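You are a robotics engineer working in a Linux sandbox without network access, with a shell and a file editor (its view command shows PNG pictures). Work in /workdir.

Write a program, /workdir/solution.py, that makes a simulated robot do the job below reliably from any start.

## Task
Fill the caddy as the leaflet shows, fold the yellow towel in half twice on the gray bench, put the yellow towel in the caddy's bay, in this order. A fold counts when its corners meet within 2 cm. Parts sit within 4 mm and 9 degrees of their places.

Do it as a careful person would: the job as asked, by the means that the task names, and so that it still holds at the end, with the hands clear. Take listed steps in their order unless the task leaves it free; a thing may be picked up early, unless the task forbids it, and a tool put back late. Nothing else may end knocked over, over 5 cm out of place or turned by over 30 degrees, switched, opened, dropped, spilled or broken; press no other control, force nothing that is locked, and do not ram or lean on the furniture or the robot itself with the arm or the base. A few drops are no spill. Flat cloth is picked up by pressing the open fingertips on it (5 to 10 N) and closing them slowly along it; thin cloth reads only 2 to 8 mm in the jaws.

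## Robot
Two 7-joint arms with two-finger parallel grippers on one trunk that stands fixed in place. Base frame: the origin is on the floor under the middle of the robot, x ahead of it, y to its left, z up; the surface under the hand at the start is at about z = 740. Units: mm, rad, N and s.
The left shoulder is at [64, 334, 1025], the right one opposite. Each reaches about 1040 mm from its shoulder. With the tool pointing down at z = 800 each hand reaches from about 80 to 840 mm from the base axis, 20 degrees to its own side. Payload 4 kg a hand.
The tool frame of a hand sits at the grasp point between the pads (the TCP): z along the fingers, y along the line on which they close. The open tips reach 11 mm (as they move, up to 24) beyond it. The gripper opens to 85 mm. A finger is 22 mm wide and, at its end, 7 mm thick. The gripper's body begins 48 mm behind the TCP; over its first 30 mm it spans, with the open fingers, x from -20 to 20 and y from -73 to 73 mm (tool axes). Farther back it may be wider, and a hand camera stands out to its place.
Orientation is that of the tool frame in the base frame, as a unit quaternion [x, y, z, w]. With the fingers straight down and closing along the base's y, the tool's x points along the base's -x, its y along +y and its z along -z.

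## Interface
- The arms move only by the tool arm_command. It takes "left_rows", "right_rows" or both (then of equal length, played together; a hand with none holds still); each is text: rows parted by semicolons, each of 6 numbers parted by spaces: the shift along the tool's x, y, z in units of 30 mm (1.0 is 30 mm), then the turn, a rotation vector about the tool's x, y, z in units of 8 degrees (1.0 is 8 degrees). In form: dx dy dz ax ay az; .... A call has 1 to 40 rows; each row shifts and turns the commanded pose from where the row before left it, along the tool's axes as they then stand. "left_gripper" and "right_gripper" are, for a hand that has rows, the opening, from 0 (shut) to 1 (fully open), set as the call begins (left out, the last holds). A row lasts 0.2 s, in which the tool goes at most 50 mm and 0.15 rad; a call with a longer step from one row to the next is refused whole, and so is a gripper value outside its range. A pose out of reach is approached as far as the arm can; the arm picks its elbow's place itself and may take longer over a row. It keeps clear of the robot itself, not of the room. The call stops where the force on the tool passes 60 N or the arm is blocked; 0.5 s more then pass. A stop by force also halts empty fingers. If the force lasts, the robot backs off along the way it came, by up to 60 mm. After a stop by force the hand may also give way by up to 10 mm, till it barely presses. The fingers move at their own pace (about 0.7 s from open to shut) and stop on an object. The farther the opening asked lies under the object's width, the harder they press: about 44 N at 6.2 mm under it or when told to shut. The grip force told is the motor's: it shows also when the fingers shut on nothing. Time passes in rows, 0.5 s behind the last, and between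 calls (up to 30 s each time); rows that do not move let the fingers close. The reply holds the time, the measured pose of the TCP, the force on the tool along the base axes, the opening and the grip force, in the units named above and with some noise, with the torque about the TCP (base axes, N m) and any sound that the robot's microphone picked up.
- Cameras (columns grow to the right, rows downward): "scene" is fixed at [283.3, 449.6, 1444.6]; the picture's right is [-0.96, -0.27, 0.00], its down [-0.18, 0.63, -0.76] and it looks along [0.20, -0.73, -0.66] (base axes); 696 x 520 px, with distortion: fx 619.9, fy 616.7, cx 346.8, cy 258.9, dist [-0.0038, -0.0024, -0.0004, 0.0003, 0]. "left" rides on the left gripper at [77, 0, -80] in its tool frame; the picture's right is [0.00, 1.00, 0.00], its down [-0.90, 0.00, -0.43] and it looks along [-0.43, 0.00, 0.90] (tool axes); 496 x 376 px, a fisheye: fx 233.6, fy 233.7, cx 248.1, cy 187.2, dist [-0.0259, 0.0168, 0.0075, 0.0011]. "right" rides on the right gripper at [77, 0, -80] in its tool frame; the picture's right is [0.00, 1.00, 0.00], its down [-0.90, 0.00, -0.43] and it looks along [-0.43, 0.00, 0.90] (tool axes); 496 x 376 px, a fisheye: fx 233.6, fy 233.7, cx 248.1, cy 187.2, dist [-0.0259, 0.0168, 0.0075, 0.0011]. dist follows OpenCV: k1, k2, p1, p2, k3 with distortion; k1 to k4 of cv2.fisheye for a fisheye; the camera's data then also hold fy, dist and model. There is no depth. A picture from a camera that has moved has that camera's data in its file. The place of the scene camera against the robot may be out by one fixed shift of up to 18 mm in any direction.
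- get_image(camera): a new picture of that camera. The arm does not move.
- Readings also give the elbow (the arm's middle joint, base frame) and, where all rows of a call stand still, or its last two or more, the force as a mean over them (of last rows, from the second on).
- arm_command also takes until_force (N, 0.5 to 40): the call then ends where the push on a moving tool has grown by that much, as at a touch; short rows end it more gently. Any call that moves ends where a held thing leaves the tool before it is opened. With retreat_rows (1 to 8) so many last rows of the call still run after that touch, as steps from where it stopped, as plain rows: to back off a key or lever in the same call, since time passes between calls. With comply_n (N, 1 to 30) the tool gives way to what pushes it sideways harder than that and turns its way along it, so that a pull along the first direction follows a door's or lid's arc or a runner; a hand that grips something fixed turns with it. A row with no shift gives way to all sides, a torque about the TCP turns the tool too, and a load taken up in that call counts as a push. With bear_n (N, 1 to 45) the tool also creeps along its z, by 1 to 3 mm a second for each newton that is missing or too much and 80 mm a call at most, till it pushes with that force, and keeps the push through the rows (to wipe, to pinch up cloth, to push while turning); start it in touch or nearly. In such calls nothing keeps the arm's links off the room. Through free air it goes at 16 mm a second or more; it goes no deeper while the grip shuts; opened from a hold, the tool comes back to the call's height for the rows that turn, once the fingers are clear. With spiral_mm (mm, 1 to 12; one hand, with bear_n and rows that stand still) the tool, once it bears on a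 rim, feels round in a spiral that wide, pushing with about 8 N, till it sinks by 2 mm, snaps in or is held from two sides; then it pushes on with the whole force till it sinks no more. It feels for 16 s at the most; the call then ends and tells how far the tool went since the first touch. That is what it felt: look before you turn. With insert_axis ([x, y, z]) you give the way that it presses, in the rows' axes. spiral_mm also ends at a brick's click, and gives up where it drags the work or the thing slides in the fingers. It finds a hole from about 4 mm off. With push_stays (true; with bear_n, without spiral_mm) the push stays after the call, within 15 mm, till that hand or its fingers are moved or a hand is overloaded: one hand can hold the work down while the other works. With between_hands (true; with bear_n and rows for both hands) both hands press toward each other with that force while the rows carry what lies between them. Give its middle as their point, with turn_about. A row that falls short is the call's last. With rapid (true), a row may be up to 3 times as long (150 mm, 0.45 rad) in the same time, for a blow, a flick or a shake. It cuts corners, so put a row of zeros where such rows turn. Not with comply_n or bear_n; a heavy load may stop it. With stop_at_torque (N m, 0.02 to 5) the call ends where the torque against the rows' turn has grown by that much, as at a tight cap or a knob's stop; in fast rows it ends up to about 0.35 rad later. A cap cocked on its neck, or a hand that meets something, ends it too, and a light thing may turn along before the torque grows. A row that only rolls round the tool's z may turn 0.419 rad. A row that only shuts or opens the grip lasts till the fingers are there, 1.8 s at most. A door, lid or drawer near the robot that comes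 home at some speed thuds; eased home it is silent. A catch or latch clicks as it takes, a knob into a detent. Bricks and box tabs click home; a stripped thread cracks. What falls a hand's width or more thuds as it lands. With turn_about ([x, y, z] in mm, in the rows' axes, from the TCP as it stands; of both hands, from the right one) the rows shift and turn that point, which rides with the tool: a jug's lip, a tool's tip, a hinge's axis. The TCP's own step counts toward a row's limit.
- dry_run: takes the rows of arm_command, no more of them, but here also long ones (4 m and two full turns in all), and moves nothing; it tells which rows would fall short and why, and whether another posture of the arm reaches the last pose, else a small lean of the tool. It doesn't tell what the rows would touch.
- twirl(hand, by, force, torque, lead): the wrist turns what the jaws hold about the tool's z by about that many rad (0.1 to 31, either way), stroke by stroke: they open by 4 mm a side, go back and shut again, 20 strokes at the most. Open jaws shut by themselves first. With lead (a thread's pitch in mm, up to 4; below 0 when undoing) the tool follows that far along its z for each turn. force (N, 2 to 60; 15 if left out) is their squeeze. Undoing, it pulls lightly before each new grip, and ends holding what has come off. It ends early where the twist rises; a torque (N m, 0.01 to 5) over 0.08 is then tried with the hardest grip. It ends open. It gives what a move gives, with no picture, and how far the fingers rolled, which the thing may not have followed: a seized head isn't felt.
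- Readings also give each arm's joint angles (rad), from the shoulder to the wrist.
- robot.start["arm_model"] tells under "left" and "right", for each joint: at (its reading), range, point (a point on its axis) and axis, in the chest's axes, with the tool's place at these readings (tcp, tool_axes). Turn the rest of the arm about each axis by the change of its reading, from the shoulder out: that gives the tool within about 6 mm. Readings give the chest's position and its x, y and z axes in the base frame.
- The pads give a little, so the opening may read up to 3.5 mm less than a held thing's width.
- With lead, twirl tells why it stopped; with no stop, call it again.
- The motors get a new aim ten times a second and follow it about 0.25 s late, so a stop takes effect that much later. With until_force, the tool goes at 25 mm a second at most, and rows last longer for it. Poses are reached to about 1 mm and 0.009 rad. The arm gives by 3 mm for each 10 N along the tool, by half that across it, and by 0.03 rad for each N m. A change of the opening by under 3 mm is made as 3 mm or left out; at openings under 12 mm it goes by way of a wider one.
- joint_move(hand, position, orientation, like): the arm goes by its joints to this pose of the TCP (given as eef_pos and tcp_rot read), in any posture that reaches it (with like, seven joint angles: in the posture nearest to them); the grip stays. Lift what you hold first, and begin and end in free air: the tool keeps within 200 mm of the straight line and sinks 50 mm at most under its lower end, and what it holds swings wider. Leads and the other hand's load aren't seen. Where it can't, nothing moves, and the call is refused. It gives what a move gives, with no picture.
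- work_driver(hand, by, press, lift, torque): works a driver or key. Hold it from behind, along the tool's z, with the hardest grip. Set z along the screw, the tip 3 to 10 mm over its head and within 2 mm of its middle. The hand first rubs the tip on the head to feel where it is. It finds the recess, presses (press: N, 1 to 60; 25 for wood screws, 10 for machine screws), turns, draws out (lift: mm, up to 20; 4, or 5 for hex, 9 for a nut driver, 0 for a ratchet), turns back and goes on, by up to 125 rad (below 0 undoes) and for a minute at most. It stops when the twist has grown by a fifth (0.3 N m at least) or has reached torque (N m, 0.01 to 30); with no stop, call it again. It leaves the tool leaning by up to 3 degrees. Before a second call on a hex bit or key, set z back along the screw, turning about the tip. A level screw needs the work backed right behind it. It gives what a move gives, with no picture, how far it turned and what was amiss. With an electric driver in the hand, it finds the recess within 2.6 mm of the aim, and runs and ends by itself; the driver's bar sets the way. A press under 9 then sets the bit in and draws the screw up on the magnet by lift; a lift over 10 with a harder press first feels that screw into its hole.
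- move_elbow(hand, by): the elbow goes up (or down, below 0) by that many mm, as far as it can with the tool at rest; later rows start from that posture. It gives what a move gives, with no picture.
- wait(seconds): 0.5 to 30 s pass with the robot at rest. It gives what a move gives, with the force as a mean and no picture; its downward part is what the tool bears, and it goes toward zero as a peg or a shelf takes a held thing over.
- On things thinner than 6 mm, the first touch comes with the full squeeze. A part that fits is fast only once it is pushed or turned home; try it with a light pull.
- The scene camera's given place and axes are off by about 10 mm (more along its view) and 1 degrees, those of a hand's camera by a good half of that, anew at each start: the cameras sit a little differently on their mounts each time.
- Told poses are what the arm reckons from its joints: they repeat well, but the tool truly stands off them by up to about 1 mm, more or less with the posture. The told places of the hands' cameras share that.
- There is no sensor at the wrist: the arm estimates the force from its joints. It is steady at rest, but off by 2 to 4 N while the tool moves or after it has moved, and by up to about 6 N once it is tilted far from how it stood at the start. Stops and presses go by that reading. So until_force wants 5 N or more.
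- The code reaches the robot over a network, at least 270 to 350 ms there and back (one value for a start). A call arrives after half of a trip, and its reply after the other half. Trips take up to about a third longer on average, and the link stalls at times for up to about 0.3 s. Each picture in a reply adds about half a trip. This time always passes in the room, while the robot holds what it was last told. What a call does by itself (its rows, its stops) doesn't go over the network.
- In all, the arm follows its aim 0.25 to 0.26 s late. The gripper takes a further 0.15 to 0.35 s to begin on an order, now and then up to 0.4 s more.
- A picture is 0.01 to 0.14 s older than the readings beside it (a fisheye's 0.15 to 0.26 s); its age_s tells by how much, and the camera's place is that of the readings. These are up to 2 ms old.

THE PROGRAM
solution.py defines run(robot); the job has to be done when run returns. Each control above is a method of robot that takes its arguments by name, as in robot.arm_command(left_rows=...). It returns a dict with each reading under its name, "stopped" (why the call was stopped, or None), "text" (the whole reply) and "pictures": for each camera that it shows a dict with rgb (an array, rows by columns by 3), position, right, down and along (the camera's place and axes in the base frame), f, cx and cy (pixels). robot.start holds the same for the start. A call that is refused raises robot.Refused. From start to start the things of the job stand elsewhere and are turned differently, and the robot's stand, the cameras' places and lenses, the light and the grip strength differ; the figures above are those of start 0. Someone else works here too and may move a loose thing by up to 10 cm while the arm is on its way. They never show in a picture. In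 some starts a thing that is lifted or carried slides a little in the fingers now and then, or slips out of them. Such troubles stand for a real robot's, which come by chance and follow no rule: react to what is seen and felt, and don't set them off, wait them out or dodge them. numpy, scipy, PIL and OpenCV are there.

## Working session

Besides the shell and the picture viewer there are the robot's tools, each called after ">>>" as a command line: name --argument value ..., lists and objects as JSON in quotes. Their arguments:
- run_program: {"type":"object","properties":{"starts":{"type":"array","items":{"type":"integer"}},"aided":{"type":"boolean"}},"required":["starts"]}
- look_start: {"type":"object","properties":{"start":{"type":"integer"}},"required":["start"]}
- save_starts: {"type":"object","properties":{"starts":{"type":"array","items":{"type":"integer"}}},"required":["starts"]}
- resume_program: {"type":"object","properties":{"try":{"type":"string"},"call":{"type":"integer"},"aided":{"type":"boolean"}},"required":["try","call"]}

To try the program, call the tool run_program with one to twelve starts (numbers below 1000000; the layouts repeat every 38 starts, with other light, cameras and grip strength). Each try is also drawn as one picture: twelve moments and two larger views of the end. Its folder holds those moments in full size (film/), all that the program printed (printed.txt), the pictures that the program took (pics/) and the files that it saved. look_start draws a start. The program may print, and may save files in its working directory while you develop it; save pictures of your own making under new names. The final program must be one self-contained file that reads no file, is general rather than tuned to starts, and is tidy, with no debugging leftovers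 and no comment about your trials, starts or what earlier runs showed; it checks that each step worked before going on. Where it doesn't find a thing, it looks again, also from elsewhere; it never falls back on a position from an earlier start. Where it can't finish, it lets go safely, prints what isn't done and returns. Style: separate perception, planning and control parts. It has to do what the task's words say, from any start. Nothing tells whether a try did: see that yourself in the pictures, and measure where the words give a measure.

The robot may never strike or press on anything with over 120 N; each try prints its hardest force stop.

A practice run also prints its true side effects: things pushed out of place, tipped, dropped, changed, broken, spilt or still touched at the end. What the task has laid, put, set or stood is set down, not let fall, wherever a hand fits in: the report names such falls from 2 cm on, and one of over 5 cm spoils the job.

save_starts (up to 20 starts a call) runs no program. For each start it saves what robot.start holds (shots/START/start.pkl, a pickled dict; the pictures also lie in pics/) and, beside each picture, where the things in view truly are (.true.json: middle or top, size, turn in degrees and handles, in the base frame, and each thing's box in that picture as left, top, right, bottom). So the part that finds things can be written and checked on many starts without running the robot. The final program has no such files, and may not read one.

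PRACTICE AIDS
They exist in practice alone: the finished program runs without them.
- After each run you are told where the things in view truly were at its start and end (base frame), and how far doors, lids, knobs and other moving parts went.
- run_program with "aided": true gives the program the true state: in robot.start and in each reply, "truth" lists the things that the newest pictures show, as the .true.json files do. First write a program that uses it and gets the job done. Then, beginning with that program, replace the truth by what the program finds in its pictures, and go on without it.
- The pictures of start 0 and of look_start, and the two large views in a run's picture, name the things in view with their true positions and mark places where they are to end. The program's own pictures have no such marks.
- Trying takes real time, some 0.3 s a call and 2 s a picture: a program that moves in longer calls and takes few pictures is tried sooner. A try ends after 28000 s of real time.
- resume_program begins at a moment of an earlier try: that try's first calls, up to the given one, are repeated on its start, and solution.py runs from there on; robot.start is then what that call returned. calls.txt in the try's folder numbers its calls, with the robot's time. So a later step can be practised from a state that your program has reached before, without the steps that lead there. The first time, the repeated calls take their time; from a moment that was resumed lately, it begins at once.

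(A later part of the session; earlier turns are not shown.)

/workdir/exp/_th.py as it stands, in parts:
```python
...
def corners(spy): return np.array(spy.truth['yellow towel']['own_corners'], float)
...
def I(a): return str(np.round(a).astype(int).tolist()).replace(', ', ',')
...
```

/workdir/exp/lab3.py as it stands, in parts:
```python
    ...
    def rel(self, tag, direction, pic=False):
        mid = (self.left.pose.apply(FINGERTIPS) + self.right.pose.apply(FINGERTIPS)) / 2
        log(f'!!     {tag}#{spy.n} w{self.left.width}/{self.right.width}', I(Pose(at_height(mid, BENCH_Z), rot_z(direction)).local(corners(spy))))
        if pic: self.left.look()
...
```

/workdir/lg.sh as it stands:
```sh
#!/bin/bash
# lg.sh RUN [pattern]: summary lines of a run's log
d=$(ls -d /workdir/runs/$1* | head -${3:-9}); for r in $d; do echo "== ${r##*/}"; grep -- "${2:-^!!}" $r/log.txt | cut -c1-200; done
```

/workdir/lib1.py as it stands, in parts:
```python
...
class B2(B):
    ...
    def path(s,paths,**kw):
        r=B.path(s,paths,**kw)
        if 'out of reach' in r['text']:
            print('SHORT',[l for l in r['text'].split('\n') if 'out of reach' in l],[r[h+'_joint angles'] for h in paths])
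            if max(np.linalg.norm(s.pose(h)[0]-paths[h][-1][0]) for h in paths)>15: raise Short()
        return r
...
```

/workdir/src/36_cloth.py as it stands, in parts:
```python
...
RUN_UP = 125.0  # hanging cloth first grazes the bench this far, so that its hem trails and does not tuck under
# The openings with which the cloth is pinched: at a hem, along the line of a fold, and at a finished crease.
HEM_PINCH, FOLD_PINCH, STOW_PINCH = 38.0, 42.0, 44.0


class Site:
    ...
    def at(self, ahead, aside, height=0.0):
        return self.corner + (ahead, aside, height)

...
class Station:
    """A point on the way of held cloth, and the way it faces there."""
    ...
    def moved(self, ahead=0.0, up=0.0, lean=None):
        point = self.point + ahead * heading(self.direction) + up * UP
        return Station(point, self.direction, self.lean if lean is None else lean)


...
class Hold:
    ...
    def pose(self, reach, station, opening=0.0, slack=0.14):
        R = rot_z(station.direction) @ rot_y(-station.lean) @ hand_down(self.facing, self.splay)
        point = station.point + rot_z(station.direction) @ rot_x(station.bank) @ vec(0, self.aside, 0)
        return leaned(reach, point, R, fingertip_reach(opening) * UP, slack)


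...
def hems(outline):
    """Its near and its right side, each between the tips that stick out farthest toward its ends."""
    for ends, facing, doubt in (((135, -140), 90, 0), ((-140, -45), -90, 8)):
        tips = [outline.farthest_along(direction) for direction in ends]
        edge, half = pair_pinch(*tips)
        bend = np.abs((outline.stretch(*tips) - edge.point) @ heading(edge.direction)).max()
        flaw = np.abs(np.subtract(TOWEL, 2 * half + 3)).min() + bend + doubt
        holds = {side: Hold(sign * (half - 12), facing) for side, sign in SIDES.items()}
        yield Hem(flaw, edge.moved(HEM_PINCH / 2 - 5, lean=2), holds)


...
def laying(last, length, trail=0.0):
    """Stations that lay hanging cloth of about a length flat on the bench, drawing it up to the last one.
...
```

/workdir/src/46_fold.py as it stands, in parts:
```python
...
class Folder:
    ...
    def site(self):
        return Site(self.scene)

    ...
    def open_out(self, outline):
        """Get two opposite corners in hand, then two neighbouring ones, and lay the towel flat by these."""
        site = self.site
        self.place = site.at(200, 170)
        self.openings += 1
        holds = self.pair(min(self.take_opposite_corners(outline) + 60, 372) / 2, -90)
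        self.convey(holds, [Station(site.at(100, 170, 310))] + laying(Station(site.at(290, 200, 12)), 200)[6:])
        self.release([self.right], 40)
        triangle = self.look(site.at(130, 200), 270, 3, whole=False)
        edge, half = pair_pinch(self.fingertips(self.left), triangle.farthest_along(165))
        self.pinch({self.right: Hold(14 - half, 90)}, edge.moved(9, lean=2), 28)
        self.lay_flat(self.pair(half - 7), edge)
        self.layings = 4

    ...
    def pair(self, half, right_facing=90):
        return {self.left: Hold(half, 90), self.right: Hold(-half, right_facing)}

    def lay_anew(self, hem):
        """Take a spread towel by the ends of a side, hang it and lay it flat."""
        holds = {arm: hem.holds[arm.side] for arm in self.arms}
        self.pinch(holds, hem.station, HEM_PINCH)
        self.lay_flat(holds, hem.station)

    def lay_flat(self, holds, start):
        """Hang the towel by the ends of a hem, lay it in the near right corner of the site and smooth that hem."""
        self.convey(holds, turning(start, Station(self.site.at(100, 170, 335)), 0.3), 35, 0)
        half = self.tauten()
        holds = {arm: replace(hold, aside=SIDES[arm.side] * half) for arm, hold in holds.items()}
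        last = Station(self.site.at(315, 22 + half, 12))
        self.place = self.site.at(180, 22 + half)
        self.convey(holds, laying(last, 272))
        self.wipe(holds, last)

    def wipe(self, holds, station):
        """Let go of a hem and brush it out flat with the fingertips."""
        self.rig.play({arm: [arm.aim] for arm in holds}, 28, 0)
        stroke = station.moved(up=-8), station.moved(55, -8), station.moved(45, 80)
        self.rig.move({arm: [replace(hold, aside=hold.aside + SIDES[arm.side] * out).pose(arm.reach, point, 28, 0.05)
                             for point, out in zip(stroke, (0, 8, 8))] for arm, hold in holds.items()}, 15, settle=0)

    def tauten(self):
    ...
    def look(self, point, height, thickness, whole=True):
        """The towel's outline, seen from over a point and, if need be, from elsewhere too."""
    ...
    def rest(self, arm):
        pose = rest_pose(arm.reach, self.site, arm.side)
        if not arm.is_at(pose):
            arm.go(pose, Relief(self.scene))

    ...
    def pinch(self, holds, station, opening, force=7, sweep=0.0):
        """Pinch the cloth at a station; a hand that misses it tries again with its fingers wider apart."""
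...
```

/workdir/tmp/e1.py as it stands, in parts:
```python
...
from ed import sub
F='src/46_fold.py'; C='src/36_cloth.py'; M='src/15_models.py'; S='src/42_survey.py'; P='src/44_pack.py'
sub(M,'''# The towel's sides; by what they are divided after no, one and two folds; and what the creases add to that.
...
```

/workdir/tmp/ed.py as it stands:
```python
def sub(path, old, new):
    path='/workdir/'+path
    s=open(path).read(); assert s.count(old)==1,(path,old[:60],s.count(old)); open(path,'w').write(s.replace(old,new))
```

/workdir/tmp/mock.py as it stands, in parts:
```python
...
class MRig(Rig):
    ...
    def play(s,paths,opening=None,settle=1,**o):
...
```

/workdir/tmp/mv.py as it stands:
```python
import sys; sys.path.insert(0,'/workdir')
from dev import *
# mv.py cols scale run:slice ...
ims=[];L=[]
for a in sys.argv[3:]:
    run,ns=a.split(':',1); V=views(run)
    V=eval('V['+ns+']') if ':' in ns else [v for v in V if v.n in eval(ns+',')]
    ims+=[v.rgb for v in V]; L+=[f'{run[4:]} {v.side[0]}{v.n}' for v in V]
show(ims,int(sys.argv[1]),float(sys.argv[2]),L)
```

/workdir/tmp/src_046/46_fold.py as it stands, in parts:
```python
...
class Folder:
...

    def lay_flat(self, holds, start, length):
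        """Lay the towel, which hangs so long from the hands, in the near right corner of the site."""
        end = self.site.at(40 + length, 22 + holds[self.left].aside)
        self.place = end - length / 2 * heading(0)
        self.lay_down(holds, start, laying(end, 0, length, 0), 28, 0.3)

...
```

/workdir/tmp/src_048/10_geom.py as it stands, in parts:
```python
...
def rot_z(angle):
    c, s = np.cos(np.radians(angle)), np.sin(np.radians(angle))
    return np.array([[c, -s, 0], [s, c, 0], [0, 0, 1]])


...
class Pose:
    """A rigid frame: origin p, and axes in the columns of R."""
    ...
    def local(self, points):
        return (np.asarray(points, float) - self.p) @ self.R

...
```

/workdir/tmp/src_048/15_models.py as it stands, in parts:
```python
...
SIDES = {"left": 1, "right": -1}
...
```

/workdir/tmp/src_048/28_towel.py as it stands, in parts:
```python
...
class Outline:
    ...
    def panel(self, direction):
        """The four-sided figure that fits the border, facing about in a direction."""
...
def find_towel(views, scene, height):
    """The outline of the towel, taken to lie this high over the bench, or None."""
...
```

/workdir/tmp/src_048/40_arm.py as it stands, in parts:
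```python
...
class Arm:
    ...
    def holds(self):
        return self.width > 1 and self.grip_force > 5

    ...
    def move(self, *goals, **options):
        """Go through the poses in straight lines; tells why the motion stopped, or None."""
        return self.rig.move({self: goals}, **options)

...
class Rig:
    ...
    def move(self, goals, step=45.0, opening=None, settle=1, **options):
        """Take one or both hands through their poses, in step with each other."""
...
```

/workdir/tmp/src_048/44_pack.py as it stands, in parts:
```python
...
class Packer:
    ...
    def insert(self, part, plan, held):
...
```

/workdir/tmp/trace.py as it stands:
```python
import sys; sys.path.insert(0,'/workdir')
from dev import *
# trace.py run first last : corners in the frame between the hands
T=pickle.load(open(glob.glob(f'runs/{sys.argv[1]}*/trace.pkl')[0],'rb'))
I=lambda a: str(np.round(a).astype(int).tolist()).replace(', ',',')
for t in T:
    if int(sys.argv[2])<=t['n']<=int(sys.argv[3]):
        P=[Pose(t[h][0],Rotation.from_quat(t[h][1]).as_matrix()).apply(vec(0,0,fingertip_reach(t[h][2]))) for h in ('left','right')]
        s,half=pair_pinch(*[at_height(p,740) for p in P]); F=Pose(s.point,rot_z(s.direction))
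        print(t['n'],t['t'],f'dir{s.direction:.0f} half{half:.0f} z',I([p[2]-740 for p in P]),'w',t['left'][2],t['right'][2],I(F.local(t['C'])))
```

```bash
cd /workdir && ./lg.sh 054 | grep -v "   tip "
```

```text
== 054_start39
!!   look#20 area 0.24 cut 0 flaws [180,198] C [[168,-33,1],[156,44,31],[292,-29,3],[218,-135,7]]
!! STEP fetch #20 t44.3
!!   look#22 area 0.22 cut 0 flaws [186,204] C [[168,-33,1],[156,44,31],[292,-29,3],[218,-135,7]]
!!   pinch r w3.0 at[152,-48] corner 13
!!   look#36 area 0.28 cut 0 flaws [174,95] C [[335,153,4],[169,105,5],[147,200,1],[261,18,1]]
!! STEP open_out #36 t79.9
!!   pinch l w2.7 at[148,175] corner 2
!!   caught r w2.3 L248 corner0 [-14,-64,38] z [1164,1187,1396,1169]
!!   caught l w1.9 L284 corner2 [20,0,15] z [1398,1178,1100,1234]
!!   look#82 area 0.44 cut 37 flaws [239,112] C [[369,62,9],[150,244,2],[290,391,20],[137,151,1]]
!!   pinch r w1.9 at[151,230] corner 14
!!   look#95 area 0.80 cut 0 flaws [62,63] C [[140,-6,19],[354,23,1],[353,270,4],[64,273,1]]
!! STEP lay_anew #95 t219.9
!!   pinch l w2.3 at[81,259] corner 11 r w2.3 at[96,39] corner 60
!!   look#109 area 0.85 cut 0 flaws [63,24] C [[387,-51,1],[104,-22,5],[78,218,1],[364,255,1]]
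!! STEP lay_anew #109 t256.7
!!   pinch l w2.3 at[120,-7] corner 13 r w2.7 at[376,-29] corner 16
!!   panel#125 f0 m0.69 [476,94] 0 L [311.6 310.2] W [293.2 287.1] stray [3,4,5,3] blunt [3,3,0,1] C [[154,-149,15],[152,147,12],[-155,143,6],[-147,-142,15]] [285,296,301,307]
!! STEP fold_sheet #125 t310.4
!!   pinch l w2.3 at[197,286] corner 136 r w2.3 at[197,23] corner 136
!!     pinched#133 w2.3/2.3 [[136,-148,16],[135,149,11],[-138,148,4],[-135,-141,16]]
!!     hang#135 w2.3/2.3 [[8,-148,37],[11,145,39],[-32,146,45],[-16,-141,40]]
!!   panel#142 f1 m0.67 [476,65] 28 L [298.2 292. ] W [156.9 155.6] stray [5,6,3,3] blunt [5,5,1,2] C [[-150,43,1],[146,45,1],[149,73,6],[-141,75,14]] [29,35]
!! STEP fold_strip #142 t354.7
!!   pinch l w2.3 at[172,169] corner 129 r w4.9 at[228,67] corner 173
!!     pinched#155 w2.3/4.9 [[-139,46,1],[130,56,1],[126,84,7],[-128,79,13]]
!!     hang#157 w2.3/4.9 [[39,-22,1],[42,-30,4],[17,80,38],[-29,84,45]]
!!   look#165 area 0.30 cut 0 flaws [165,164] C [[23,75,1],[25,66,14],[74,184,2],[76,185,7]]
!! STEP open_out #165 t415.9
!!   pinch r w3.4 at[47,70] corner 5
!!   caught l w1.5 L259 corner2 [-20,-46,106] z [1383,1400,1158,1191]
!!   caught r w1.5 L279 corner1 [0,0,8] z [1102,1119,1293,1294]
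!!   caught l w2.3 L231 corner3 [-39,-37,99] z [1378,1396,1180,1202]
!!   caught r w1.5 L251 corner1 [-3,0,24] z [1128,1148,1351,1362]
!!   caught l w1.5 L331 corner3 [27,-18,20] z [1197,1398,1156,1041]
!!   look#236 area 0.48 cut 69 flaws [195,55] C [[107,181,13],[287,19,1],[150,286,6],[272,415,18]]
!!   pinch r w1.5 at[124,189] corner 21
!!   look#249 area 0.71 cut 0 flaws [41,22] C [[358,20,24],[86,84,4],[178,279,9],[321,322,15]]
!! FAILED 
== 054_start42
!!   look#20 area 0.25 cut 0 flaws [185,170] C [[97,79,1],[57,149,22],[191,88,1],[190,-17,1]]
!! STEP open_out #20 t44.9
!!   pinch r w3.6 at[68,51] corner 27
!!   caught l w1.6 L259 corner2 [18,0,15] z [1372,1208,1119,1185]
!!   caught r w1.6 L311 corner0 [33,18,21] z [1056,1179,1377,1160]
!!   look#53 area 0.61 cut 121 flaws [278,68] C [[289,-31,9],[163,149,1],[292,403,21],[83,205,1]]
!!   pinch r w2.1 at[102,209] corner 9
!!   panel#67 f0 m3.65 [513,123] -2 L [257.5 304.5] W [282.7 297.2] stray [12,4,11,14] blunt [7,5,5,15] C [[-141,-148,1],[-135,148,2],[80,144,3],[157,-124,13]] [215,279,295,300]
!! STEP lay_anew #67 t160.6
!!   pinch l w2.3 at[118,270] corner 15 r w2.3 at[107,6] corner 12
!!   panel#81 f0 m0.60 [476,147] -3 L [311.1 312.8] W [294.4 288.7] stray [5,4,4,3] blunt [2,1,6,3] C [[154,-147,13],[146,150,13],[-161,147,1],[-152,-139,1]] [286,297,306,308]
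!! STEP fold_sheet #81 t196.8
!!   pinch l w2.3 at[205,293] corner 134 r w2.3 at[190,29] corner 134
!!     pinched#89 w2.3/2.3 [[136,-151,13],[133,147,13],[-143,151,1],[-133,-142,1]]
!!     hang#91 w2.3/2.3 [[6,-152,41],[16,144,42],[-8,151,42],[-5,-137,47]]
!!   panel#97 f1 m1.13 [478,112] 28 L [303.  289.2] W [156.9 155.7] stray [3,2,3,2] blunt [5,4,1,2] C [[-152,77,1],[146,77,1],[151,77,2],[-141,75,3]] [5,12]
!! STEP fold_strip #97 t238.2
!!   pinch l w2.3 at[175,171] corner 128 r w3.1 at[231,67] corner 185
!!     pinched#108 w2.3/3.1 [[-151,72,1],[135,85,1],[130,88,1],[-127,76,3]]
!!     hang#110 w2.3/3.1 [[-4,-1,1],[25,4,1],[12,83,35],[-4,69,46]]
!!   panel#118 f2 m3.97 [418,92] 10 L [182.7 144.8] W [171.  153.5] stray [20,22,15,15] blunt [14,24,14,2] C [[-103,37,1],[-67,2,1],[-42,94,1],[-50,81,1]] [95]
!! STEP open_out #118 t290.7
!!   pinch r w3.9 at[96,27] corner 62
!! towel: its lowest corner could not be caught
!!   look#153 area 0.21 cut 0 flaws [182,201] C [[202,83,1],[220,126,8],[175,131,1],[162,154,1]]
!! STEP open_out #153 t363.7
!!   pinch r w2.1 at[202,95] corner 9
!!   caught l w2.3 L356 corner2 [13,-1,24] z [1368,1160,1031,1144]
!!   caught r w1.6 L304 corner0 [26,-1,3] z [1071,1213,1382,1220]
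!!   caught l w2.1 L306 corner2 [27,-2,10] z [1372,1224,1066,1177]
!!   look#198 area 0.44 cut 56 flaws [61,263] C [[291,-11,1],[190,185,23],[289,409,27],[104,219,1]]
!!   pinch r w2.3 at[122,222] corner 9
!!   look#211 area 0.77 cut 0 flaws [37,39] C [[106,29,1],[194,276,23],[377,283,4],[340,7,4]]
!! FAILED 
== 054_start46
!!   look#20 area 0.23 cut 0 flaws [198,160] C [[258,26,1],[224,109,17],[349,14,28],[352,-59,1]]
!! STEP open_out #20 t45.4
!!   pinch r w3.2 at[245,94] corner 20
!!   caught l w1.3 L361 corner3 [7,0,-21] z [1156,1403,1143,1031]
!!   caught r w2.4 L312 corner1 [17,13,-4] z [1170,1071,1180,1391]
!!   look#57 area 0.50 cut 44 flaws [257,17] C [[102,167,7],[321,0,20],[104,211,1],[288,394,56]]
!!   MISS#62 op28 r w0.0 lean2
!!   pinch r w2.4 at[127,215] corner 15
!!   panel#74 f0 m0.97 [602,88] 1 L [307.3 314.6] W [290.6 294.2] stray [2,4,3,3] blunt [3,1,6,1] C [[-154,147,9],[-156,-146,2],[154,-144,13],[158,146,1]] [290,293,310,312]
!! STEP fold_sheet #74 t180.9
!!   pinch l w2.4 at[206,289] corner 140 r w2.4 at[212,24] corner 138
!!     pinched#82 w2.4/2.4 [[-140,146,7],[-138,-148,2],[136,-149,12],[140,147,1]]
!!     hang#84 w2.4/2.4 [[-30,146,41],[-13,-146,41],[11,-150,38],[8,143,36]]
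!!   panel#90 f1 m0.51 [592,55] 27 L [294.6 296.6] W [156.4 157. ] stray [3,3,2,1] blunt [1,5,1,1] C [[147,81,8],[-148,75,4],[-150,77,1],[145,75,1]] [4,9]
!! STEP fold_strip #90 t223.2
!!   pinch l w3.6 at[177,169] corner 132 r w3.2 at[231,64] corner 193
!!     pinched#98 w3.6/3.2 [[131,87,7],[-129,85,4],[-131,87,1],[130,84,1]]
!!     hang#100 w3.2/3.2 [[17,82,37],[-19,87,44],[-2,80,33],[1,83,35]]
!!   panel#108 f2 m0.24 [540,46] 1 L [148.8 149.2] W [154.4 154.4] stray [2,1,3,1] blunt [1,3,1,2] C [[-61,82,1],[-72,77,8],[-75,80,2],[-66,79,1]] [14]
!! STEP stow #108 t274.0
!!   pinch r w8.8 at[168,116] corner 118
!!   panel#121 f2 m1.48 [721,-314] -8 L [157.2 160.3] W [146.7 137.7] stray [2,5,5,2] blunt [3,3,7,2] C [[81,74,7],[75,52,14],[75,66,10],[77,64,9]] [24]
!! DONE 24 [[138,88,7],[131,66,14],[132,80,10],[133,77,9]]
== 054_start54
!!   look#20 area 0.24 cut 0 flaws [186,189] C [[212,112,1],[195,194,22],[303,113,1],[278,16,1]]
!! STEP open_out #20 t45.0
!!   pinch r w3.2 at[191,96] corner 22
!!   caught l w1.6 L233 corner2 [0,-1,-10] z [1339,1240,1170,1243]
!!   caught r w1.6 L355 corner0 [25,-2,-27] z [1035,1159,1398,1179]
!!   look#63 area 0.44 cut 36 flaws [242,71] C [[293,-10,21],[116,152,1],[291,386,47],[98,209,9]]
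!!   pinch r w1.6 at[118,213] corner 19
!!   panel#76 f0 m0.95 [563,96] 1 L [307.5 314.7] W [286.1 294.5] stray [5,5,5,4] blunt [2,2,8,1] C [[-157,-144,1],[-147,150,1],[161,148,4],[159,-141,5]] [289,294,308,315]
!! STEP fold_sheet #76 t177.2
!!   pinch l w2.4 at[171,275] corner 125 r w2.4 at[177,13] corner 137
!!     pinched#85 w2.4/2.4 [[-137,-143,1],[-124,151,1],[152,150,2],[140,-145,5]]
!!     hang#87 w2.4/2.4 [[-4,-143,42],[-9,150,53],[1,146,19],[3,-149,34]]
!!   panel#93 f1 m0.93 [586,79] 30 L [299.9 289. ] W [163.7 152.6] stray [7,2,4,8] blunt [9,1,0,4] C [[-138,78,3],[154,48,1],[147,82,4],[-147,79,1]] [9,35]
!! STEP fold_strip #93 t225.2
!!   pinch l w6.8 at[172,172] corner 120 r w4.9 at[232,70] corner 181
!!     pinched#106 w6.8/4.9 [[-116,90,1],[132,65,2],[130,93,4],[-133,85,1]]
!!     hang#108 w5.9/3.2 [[-8,99,63],[-7,69,34],[-1,87,30],[-12,83,31]]
!!   panel#116 f2 m1.36 [537,69] -2 L [159.2 153.5] W [156.5 167.4] stray [14,13,12,6] blunt [8,16,12,6] C [[-55,86,1],[-67,50,1],[-80,72,1],[-82,69,2]] [37]
!! STEP stow #116 t285.7
!!   pinch r w3.2 at[191,119] corner 126
!!   panel#128 f2 m3.03 [677,-203] 5 L [174.3 160.5] W [164.1 147. ] stray [12,2,7,15] blunt [16,1,1,10] C [[90,38,7],[52,81,10],[74,79,7],[67,80,10]] [57]
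!! DONE 57 [[143,43,7],[107,87,10],[129,85,7],[122,86,10]]
```

```bash
cd /workdir && python3 tmp/mv.py 4 0.9 054_start46:99,108,121 054_start54:76,116,128 054_start39:125,142,156 054_start42:81,97,109
```

```text
(no output)
```

View /workdir/tmp/m.png

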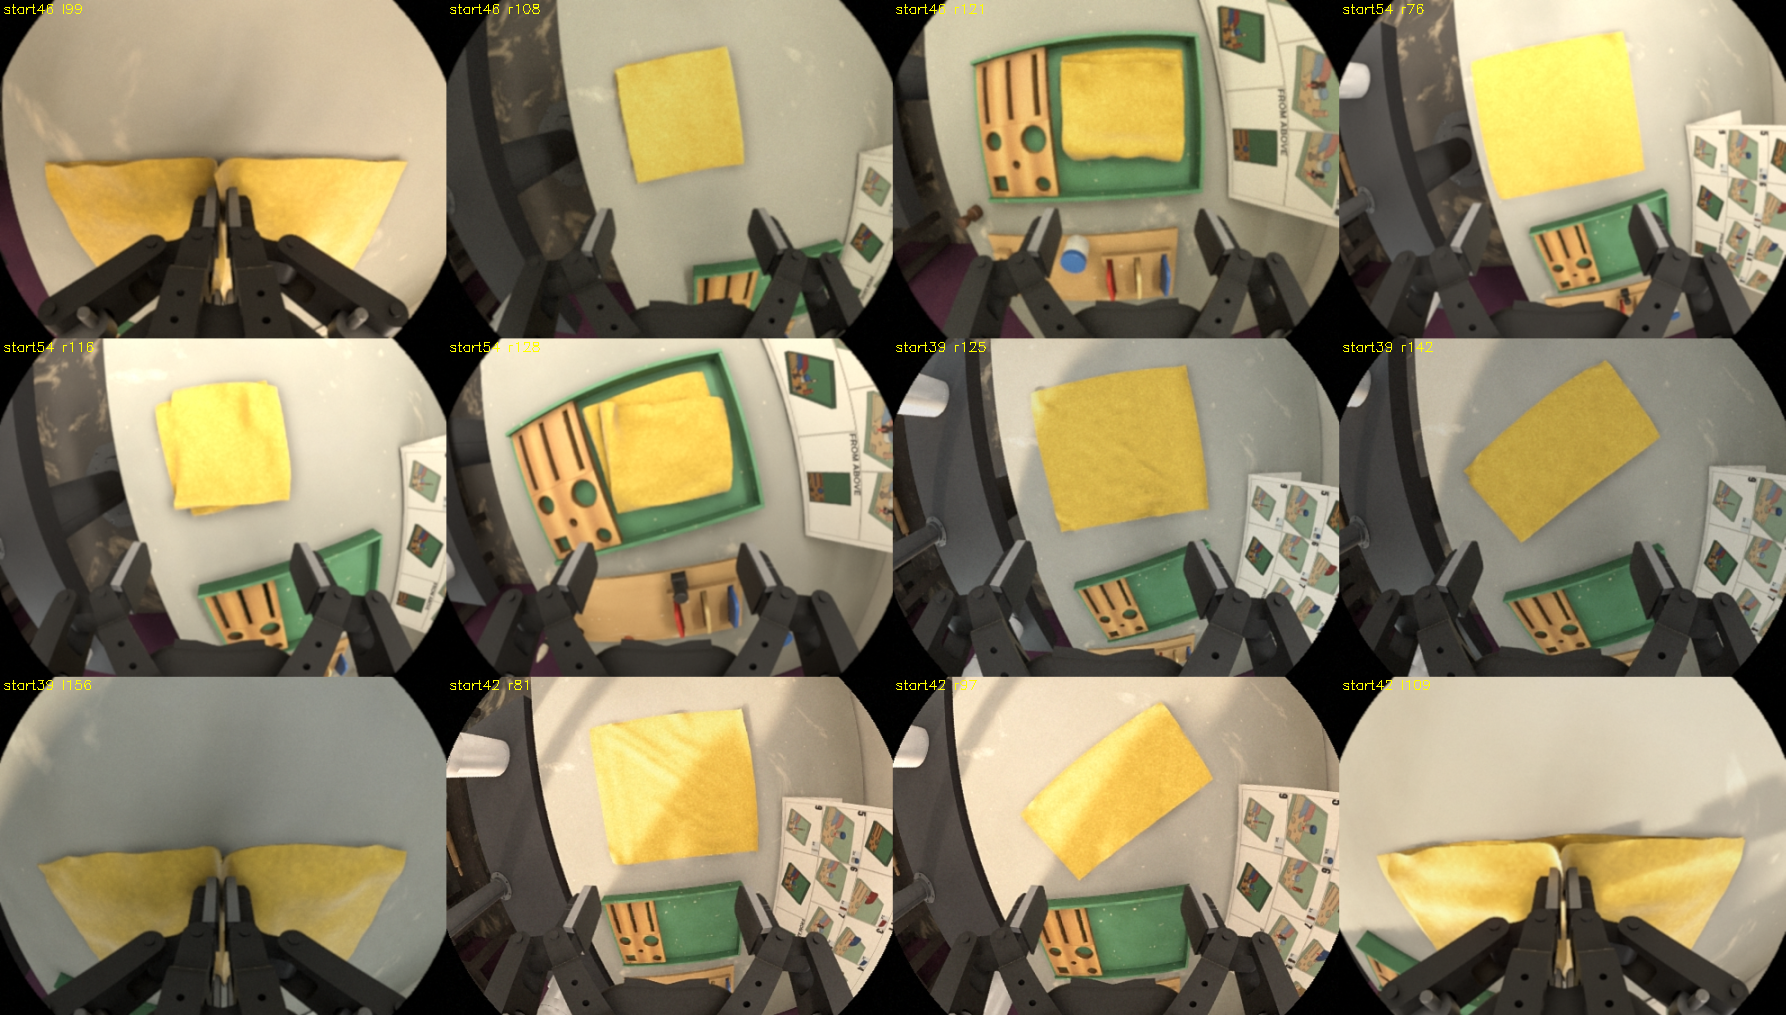

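```bash
cd /workdir && python3 - <<'E'
import sys; sys.path.insert(0,'tmp')
from ed import sub
f='src/46_fold.py'
sub(f, "        self.lay_flat(self.pair(half - 7), edge)\n", "        self.lay_flat(self.pair(half - 7), edge, 272)\n")
sub(f, """        self.pinch(holds, hem.station, HEM_PINCH)
        self.lay_flat(holds, hem.station)
""", """        self.pinch(holds, hem.station, FOLD_PINCH)
        self.lay_flat(holds, hem.station, 254)
""")
sub(f, "def lay_flat(self, holds, start):", "def lay_flat(self, holds, start, length):")
sub(f, "last = Station(self.site.at(315, 22 + half, 12))", "last = Station(self.site.at(302, 22 + half, 12))")
sub(f, "laying(last, 272)", "laying(last, length)")
sub(f, """        self.rig.play({arm: [arm.aim] for arm in holds}, 28, 0)
        stroke = station.moved(up=-8), station.moved(55, -8), station.moved(45, 80)
        self.rig.move({arm: [replace(hold, aside=hold.aside + SIDES[arm.side] * out).pose(arm.reach, point, 28, 0.05)
                             for point, out in zip(stroke, (0, 8, 8))] for arm, hold in holds.items()}, 15, settle=0)
""", """        self.rig.play({arm: [arm.aim] for arm in holds}, 44, 0)
        stroke = station.moved(-20, 8), station.moved(-20, -8), station.moved(78, -8), station.moved(68, 80)
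        self.rig.move({arm: [hold.pose(arm.reach, point, 44, 0.05) for point in stroke] for arm, hold in holds.items()},
                      15, settle=0)
""")
f='src/36_cloth.py'
sub(f, "edge.moved(HEM_PINCH / 2 - 5, lean=2)", "edge.moved(HEM_INSET)")
sub(f, "# The openings with which the cloth is pinched: at a hem, along the line of a fold, and at a finished crease.\nHEM_PINCH, FOLD_PINCH, STOW_PINCH = 38.0, 42.0, 44.0\n", "HEM_INSET = 36.0  # a pleat this far from a hem flattens again by the hem's weight\nFOLD_PINCH, STOW_PINCH = 42.0, 44.0\n")
E
cat >> exp/q_trials.py <<'E'
def sheet():
    F.rest(L); o = F.look(F.place, 400, 3); P = o.panel(10); out('   sheet', f'#{spy.n}', I(P.middle - F.site.corner), round(P.direction), P.lengths, P.widths, I(P.strays), I(P.blunts), I(Pose(P.middle, rot_z(P.direction)).local(corners(spy)))); return o
def relay(o=None, k=0):
    o = o or find_towel([R.look()], F.scene, 3)
    w = F.wipe
    def wipe(holds, station): rel('laid', 0, 'l'); w(holds, station)
    F.wipe = wipe
    F.lay_anew(list(hems(o))[k]); F.wipe = w; return sheet()
E
echo "relay()" > tmp/queue.txt; ./build.sh _th q
```

```text
2867 solution.py
TWICE run
```

>>> resume_program --try "048_start20" --call 87 --aided true

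```text
start 20: the program ran to its end; ended at 253 s after 18 calls; force stops 0; side effects: none; picture: runs/055_start20/film.png
truly, at the start (base frame, mm): green caddy middle [454.0, -315.0, 755.0], turned -78.0 degrees; bamboo rib middle [493.0, -580.0, 776.0], turned -90.0 degrees; blue rib middle [536.0, -580.0, 776.0], turned -90.0 degrees; red rib middle [450.0, -580.0, 776.0], turned -90.0 degrees; slip jar middle [343.0, -708.0, 765.0], turned -147.0 degrees; texture roller middle [453.0, -701.0, 750.0], turned 0.0 degrees; round stamp middle [603.0, -609.0, 766.0], turned 127.0 degrees; square stamp middle [457.0, -757.0, 766.0], turned 46.0 degrees; slip brush middle [260.0, -540.0, 819.0], turned -90.0 degrees; yellow towel middle [486.0, -85.0, 759.0], its own corners [[446.0, -88.0, 741.0], [412.0, -11.0, 768.0], [545.0, -75.0, 741.0], [538.0, -183.0, 741.0]], 22% lying open; gray bench top [585.0, -270.0, 740.0], turned -90.0 degrees; caddy's bay top [507.0, -304.0, 746.0], turned -78.0 degrees; drying board middle [395.0, -580.0, 754.0], turned -90.0 degrees; throwing kit leaflet middle [781.0, -279.0, 873.0], turned -86.0 degrees
truly, at the end (base frame, mm): green caddy middle [454.0, -315.0, 755.0], turned -78.0 degrees; bamboo rib middle [493.0, -580.0, 776.0], turned -90.0 degrees; blue rib middle [536.0, -580.0, 776.0], turned -90.0 degrees; red rib middle [450.0, -580.0, 776.0], turned -90.0 degrees; slip jar middle [343.0, -708.0, 765.0], turned -147.0 degrees; texture roller middle [453.0, -701.0, 750.0], turned 0.0 degrees; round stamp middle [603.0, -609.0, 766.0], turned 127.0 degrees; square stamp middle [457.0, -757.0, 766.0], turned 46.0 degrees; slip brush middle [260.0, -540.0, 819.0], turned -90.0 degrees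; yellow towel middle [472.0, 85.0, 741.0], its own corners [[320.0, 235.0, 744.0], [318.0, -59.0, 742.0], [572.0, -61.0, 744.0], [580.0, 230.0, 744.0]], 90% lying open; gray bench top [585.0, -270.0, 740.0], turned -90.0 degrees; caddy's bay top [507.0, -304.0, 746.0], turned -78.0 degrees
```

```bash
cd /workdir; tail -4 tmp/results.txt; python3 tmp/trace.py 055 2 20; python3 tmp/mv.py 3 1.0 055_start20:1:
```

```text
== 055_start20 relay()
   laid#12 z11 w2.4/2.4 [[-264,145,4],[-263,-147,2],[-12,-151,2],[-14,148,3]]
   sheet #18 [181,154,0] 0 [282.6 277.6] [293.1 295.7] [3,3,3,2] [1,1,4,1] [[-142,149,4],[-143,-145,2],[111,-146,4],[118,145,4]]
   t47 r144
2 208.3 dir-2 half248 z [250,100] w 27.6 42.0 [[249,55,3],[281,-234,1],[-35,-269,1],[-64,25,1]]
3 210.8 dir4 half132 z [99,100] w 42.4 42.0 [[277,146,3],[281,-145,1],[-37,-150,1],[-38,146,1]]
4 212.0 dir4 half133 z [53,52] w 42.4 42.0 [[277,146,3],[281,-145,1],[-37,-150,1],[-38,146,1]]
5 214.9 dir4 half132 z [8,8] w 42.4 42.0 [[276,147,3],[282,-144,1],[-36,-150,1],[-38,146,1]]
6 216.9 dir4 half132 z [1,2] w 42.8 42.0 [[276,146,3],[281,-144,1],[-38,-149,1],[-39,146,1]]
7 222.9 dir4 half132 z [1,2] w 2.4 2.8 [[264,145,3],[265,-147,1],[-17,-149,1],[-16,146,1]]
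8 224.9 dir4 half132 z [1,2] w 2.4 3.6 [[264,144,3],[265,-148,1],[-17,-149,1],[-16,146,1]]
9 226.4 dir4 half132 z [1,2] w 2.4 2.4 [[264,144,3],[265,-148,1],[-17,-149,1],[-16,146,1]]
10 229.7 dir-0 half132 z [334,333] w 2.4 2.4 [[39,144,66],[19,-144,62],[-7,-149,318],[-3,147,317]]
11 231.8 dir-0 half135 z [333,333] w 2.4 2.4 [[11,145,64],[7,-144,61],[-6,-151,319],[-4,147,317]]
12 239.3 dir0 half136 z [11,11] w 2.4 2.4 [[-264,145,4],[-263,-147,2],[-12,-151,2],[-14,148,3]]
14 242.9 dir0 half135 z [13,12] w 44.4 44.4 [[-263,146,4],[-263,-146,2],[-9,-150,4],[-10,144,4]]
15 247.2 dir-0 half136 z [94,93] w 44.4 44.4 [[-330,148,4],[-332,-146,2],[-78,-148,4],[-70,143,4]]
16 250.0 dir27 half271 z [252,92] w 44.4 44.4 [[-161,133,4],[-298,-127,2],[-74,-246,4],[67,9,4]]
17 252.6 dir7 half203 z [252,297] w 44.4 85.2 [[-103,18,4],[-140,-274,2],[112,-306,4],[155,-18,4]]
```

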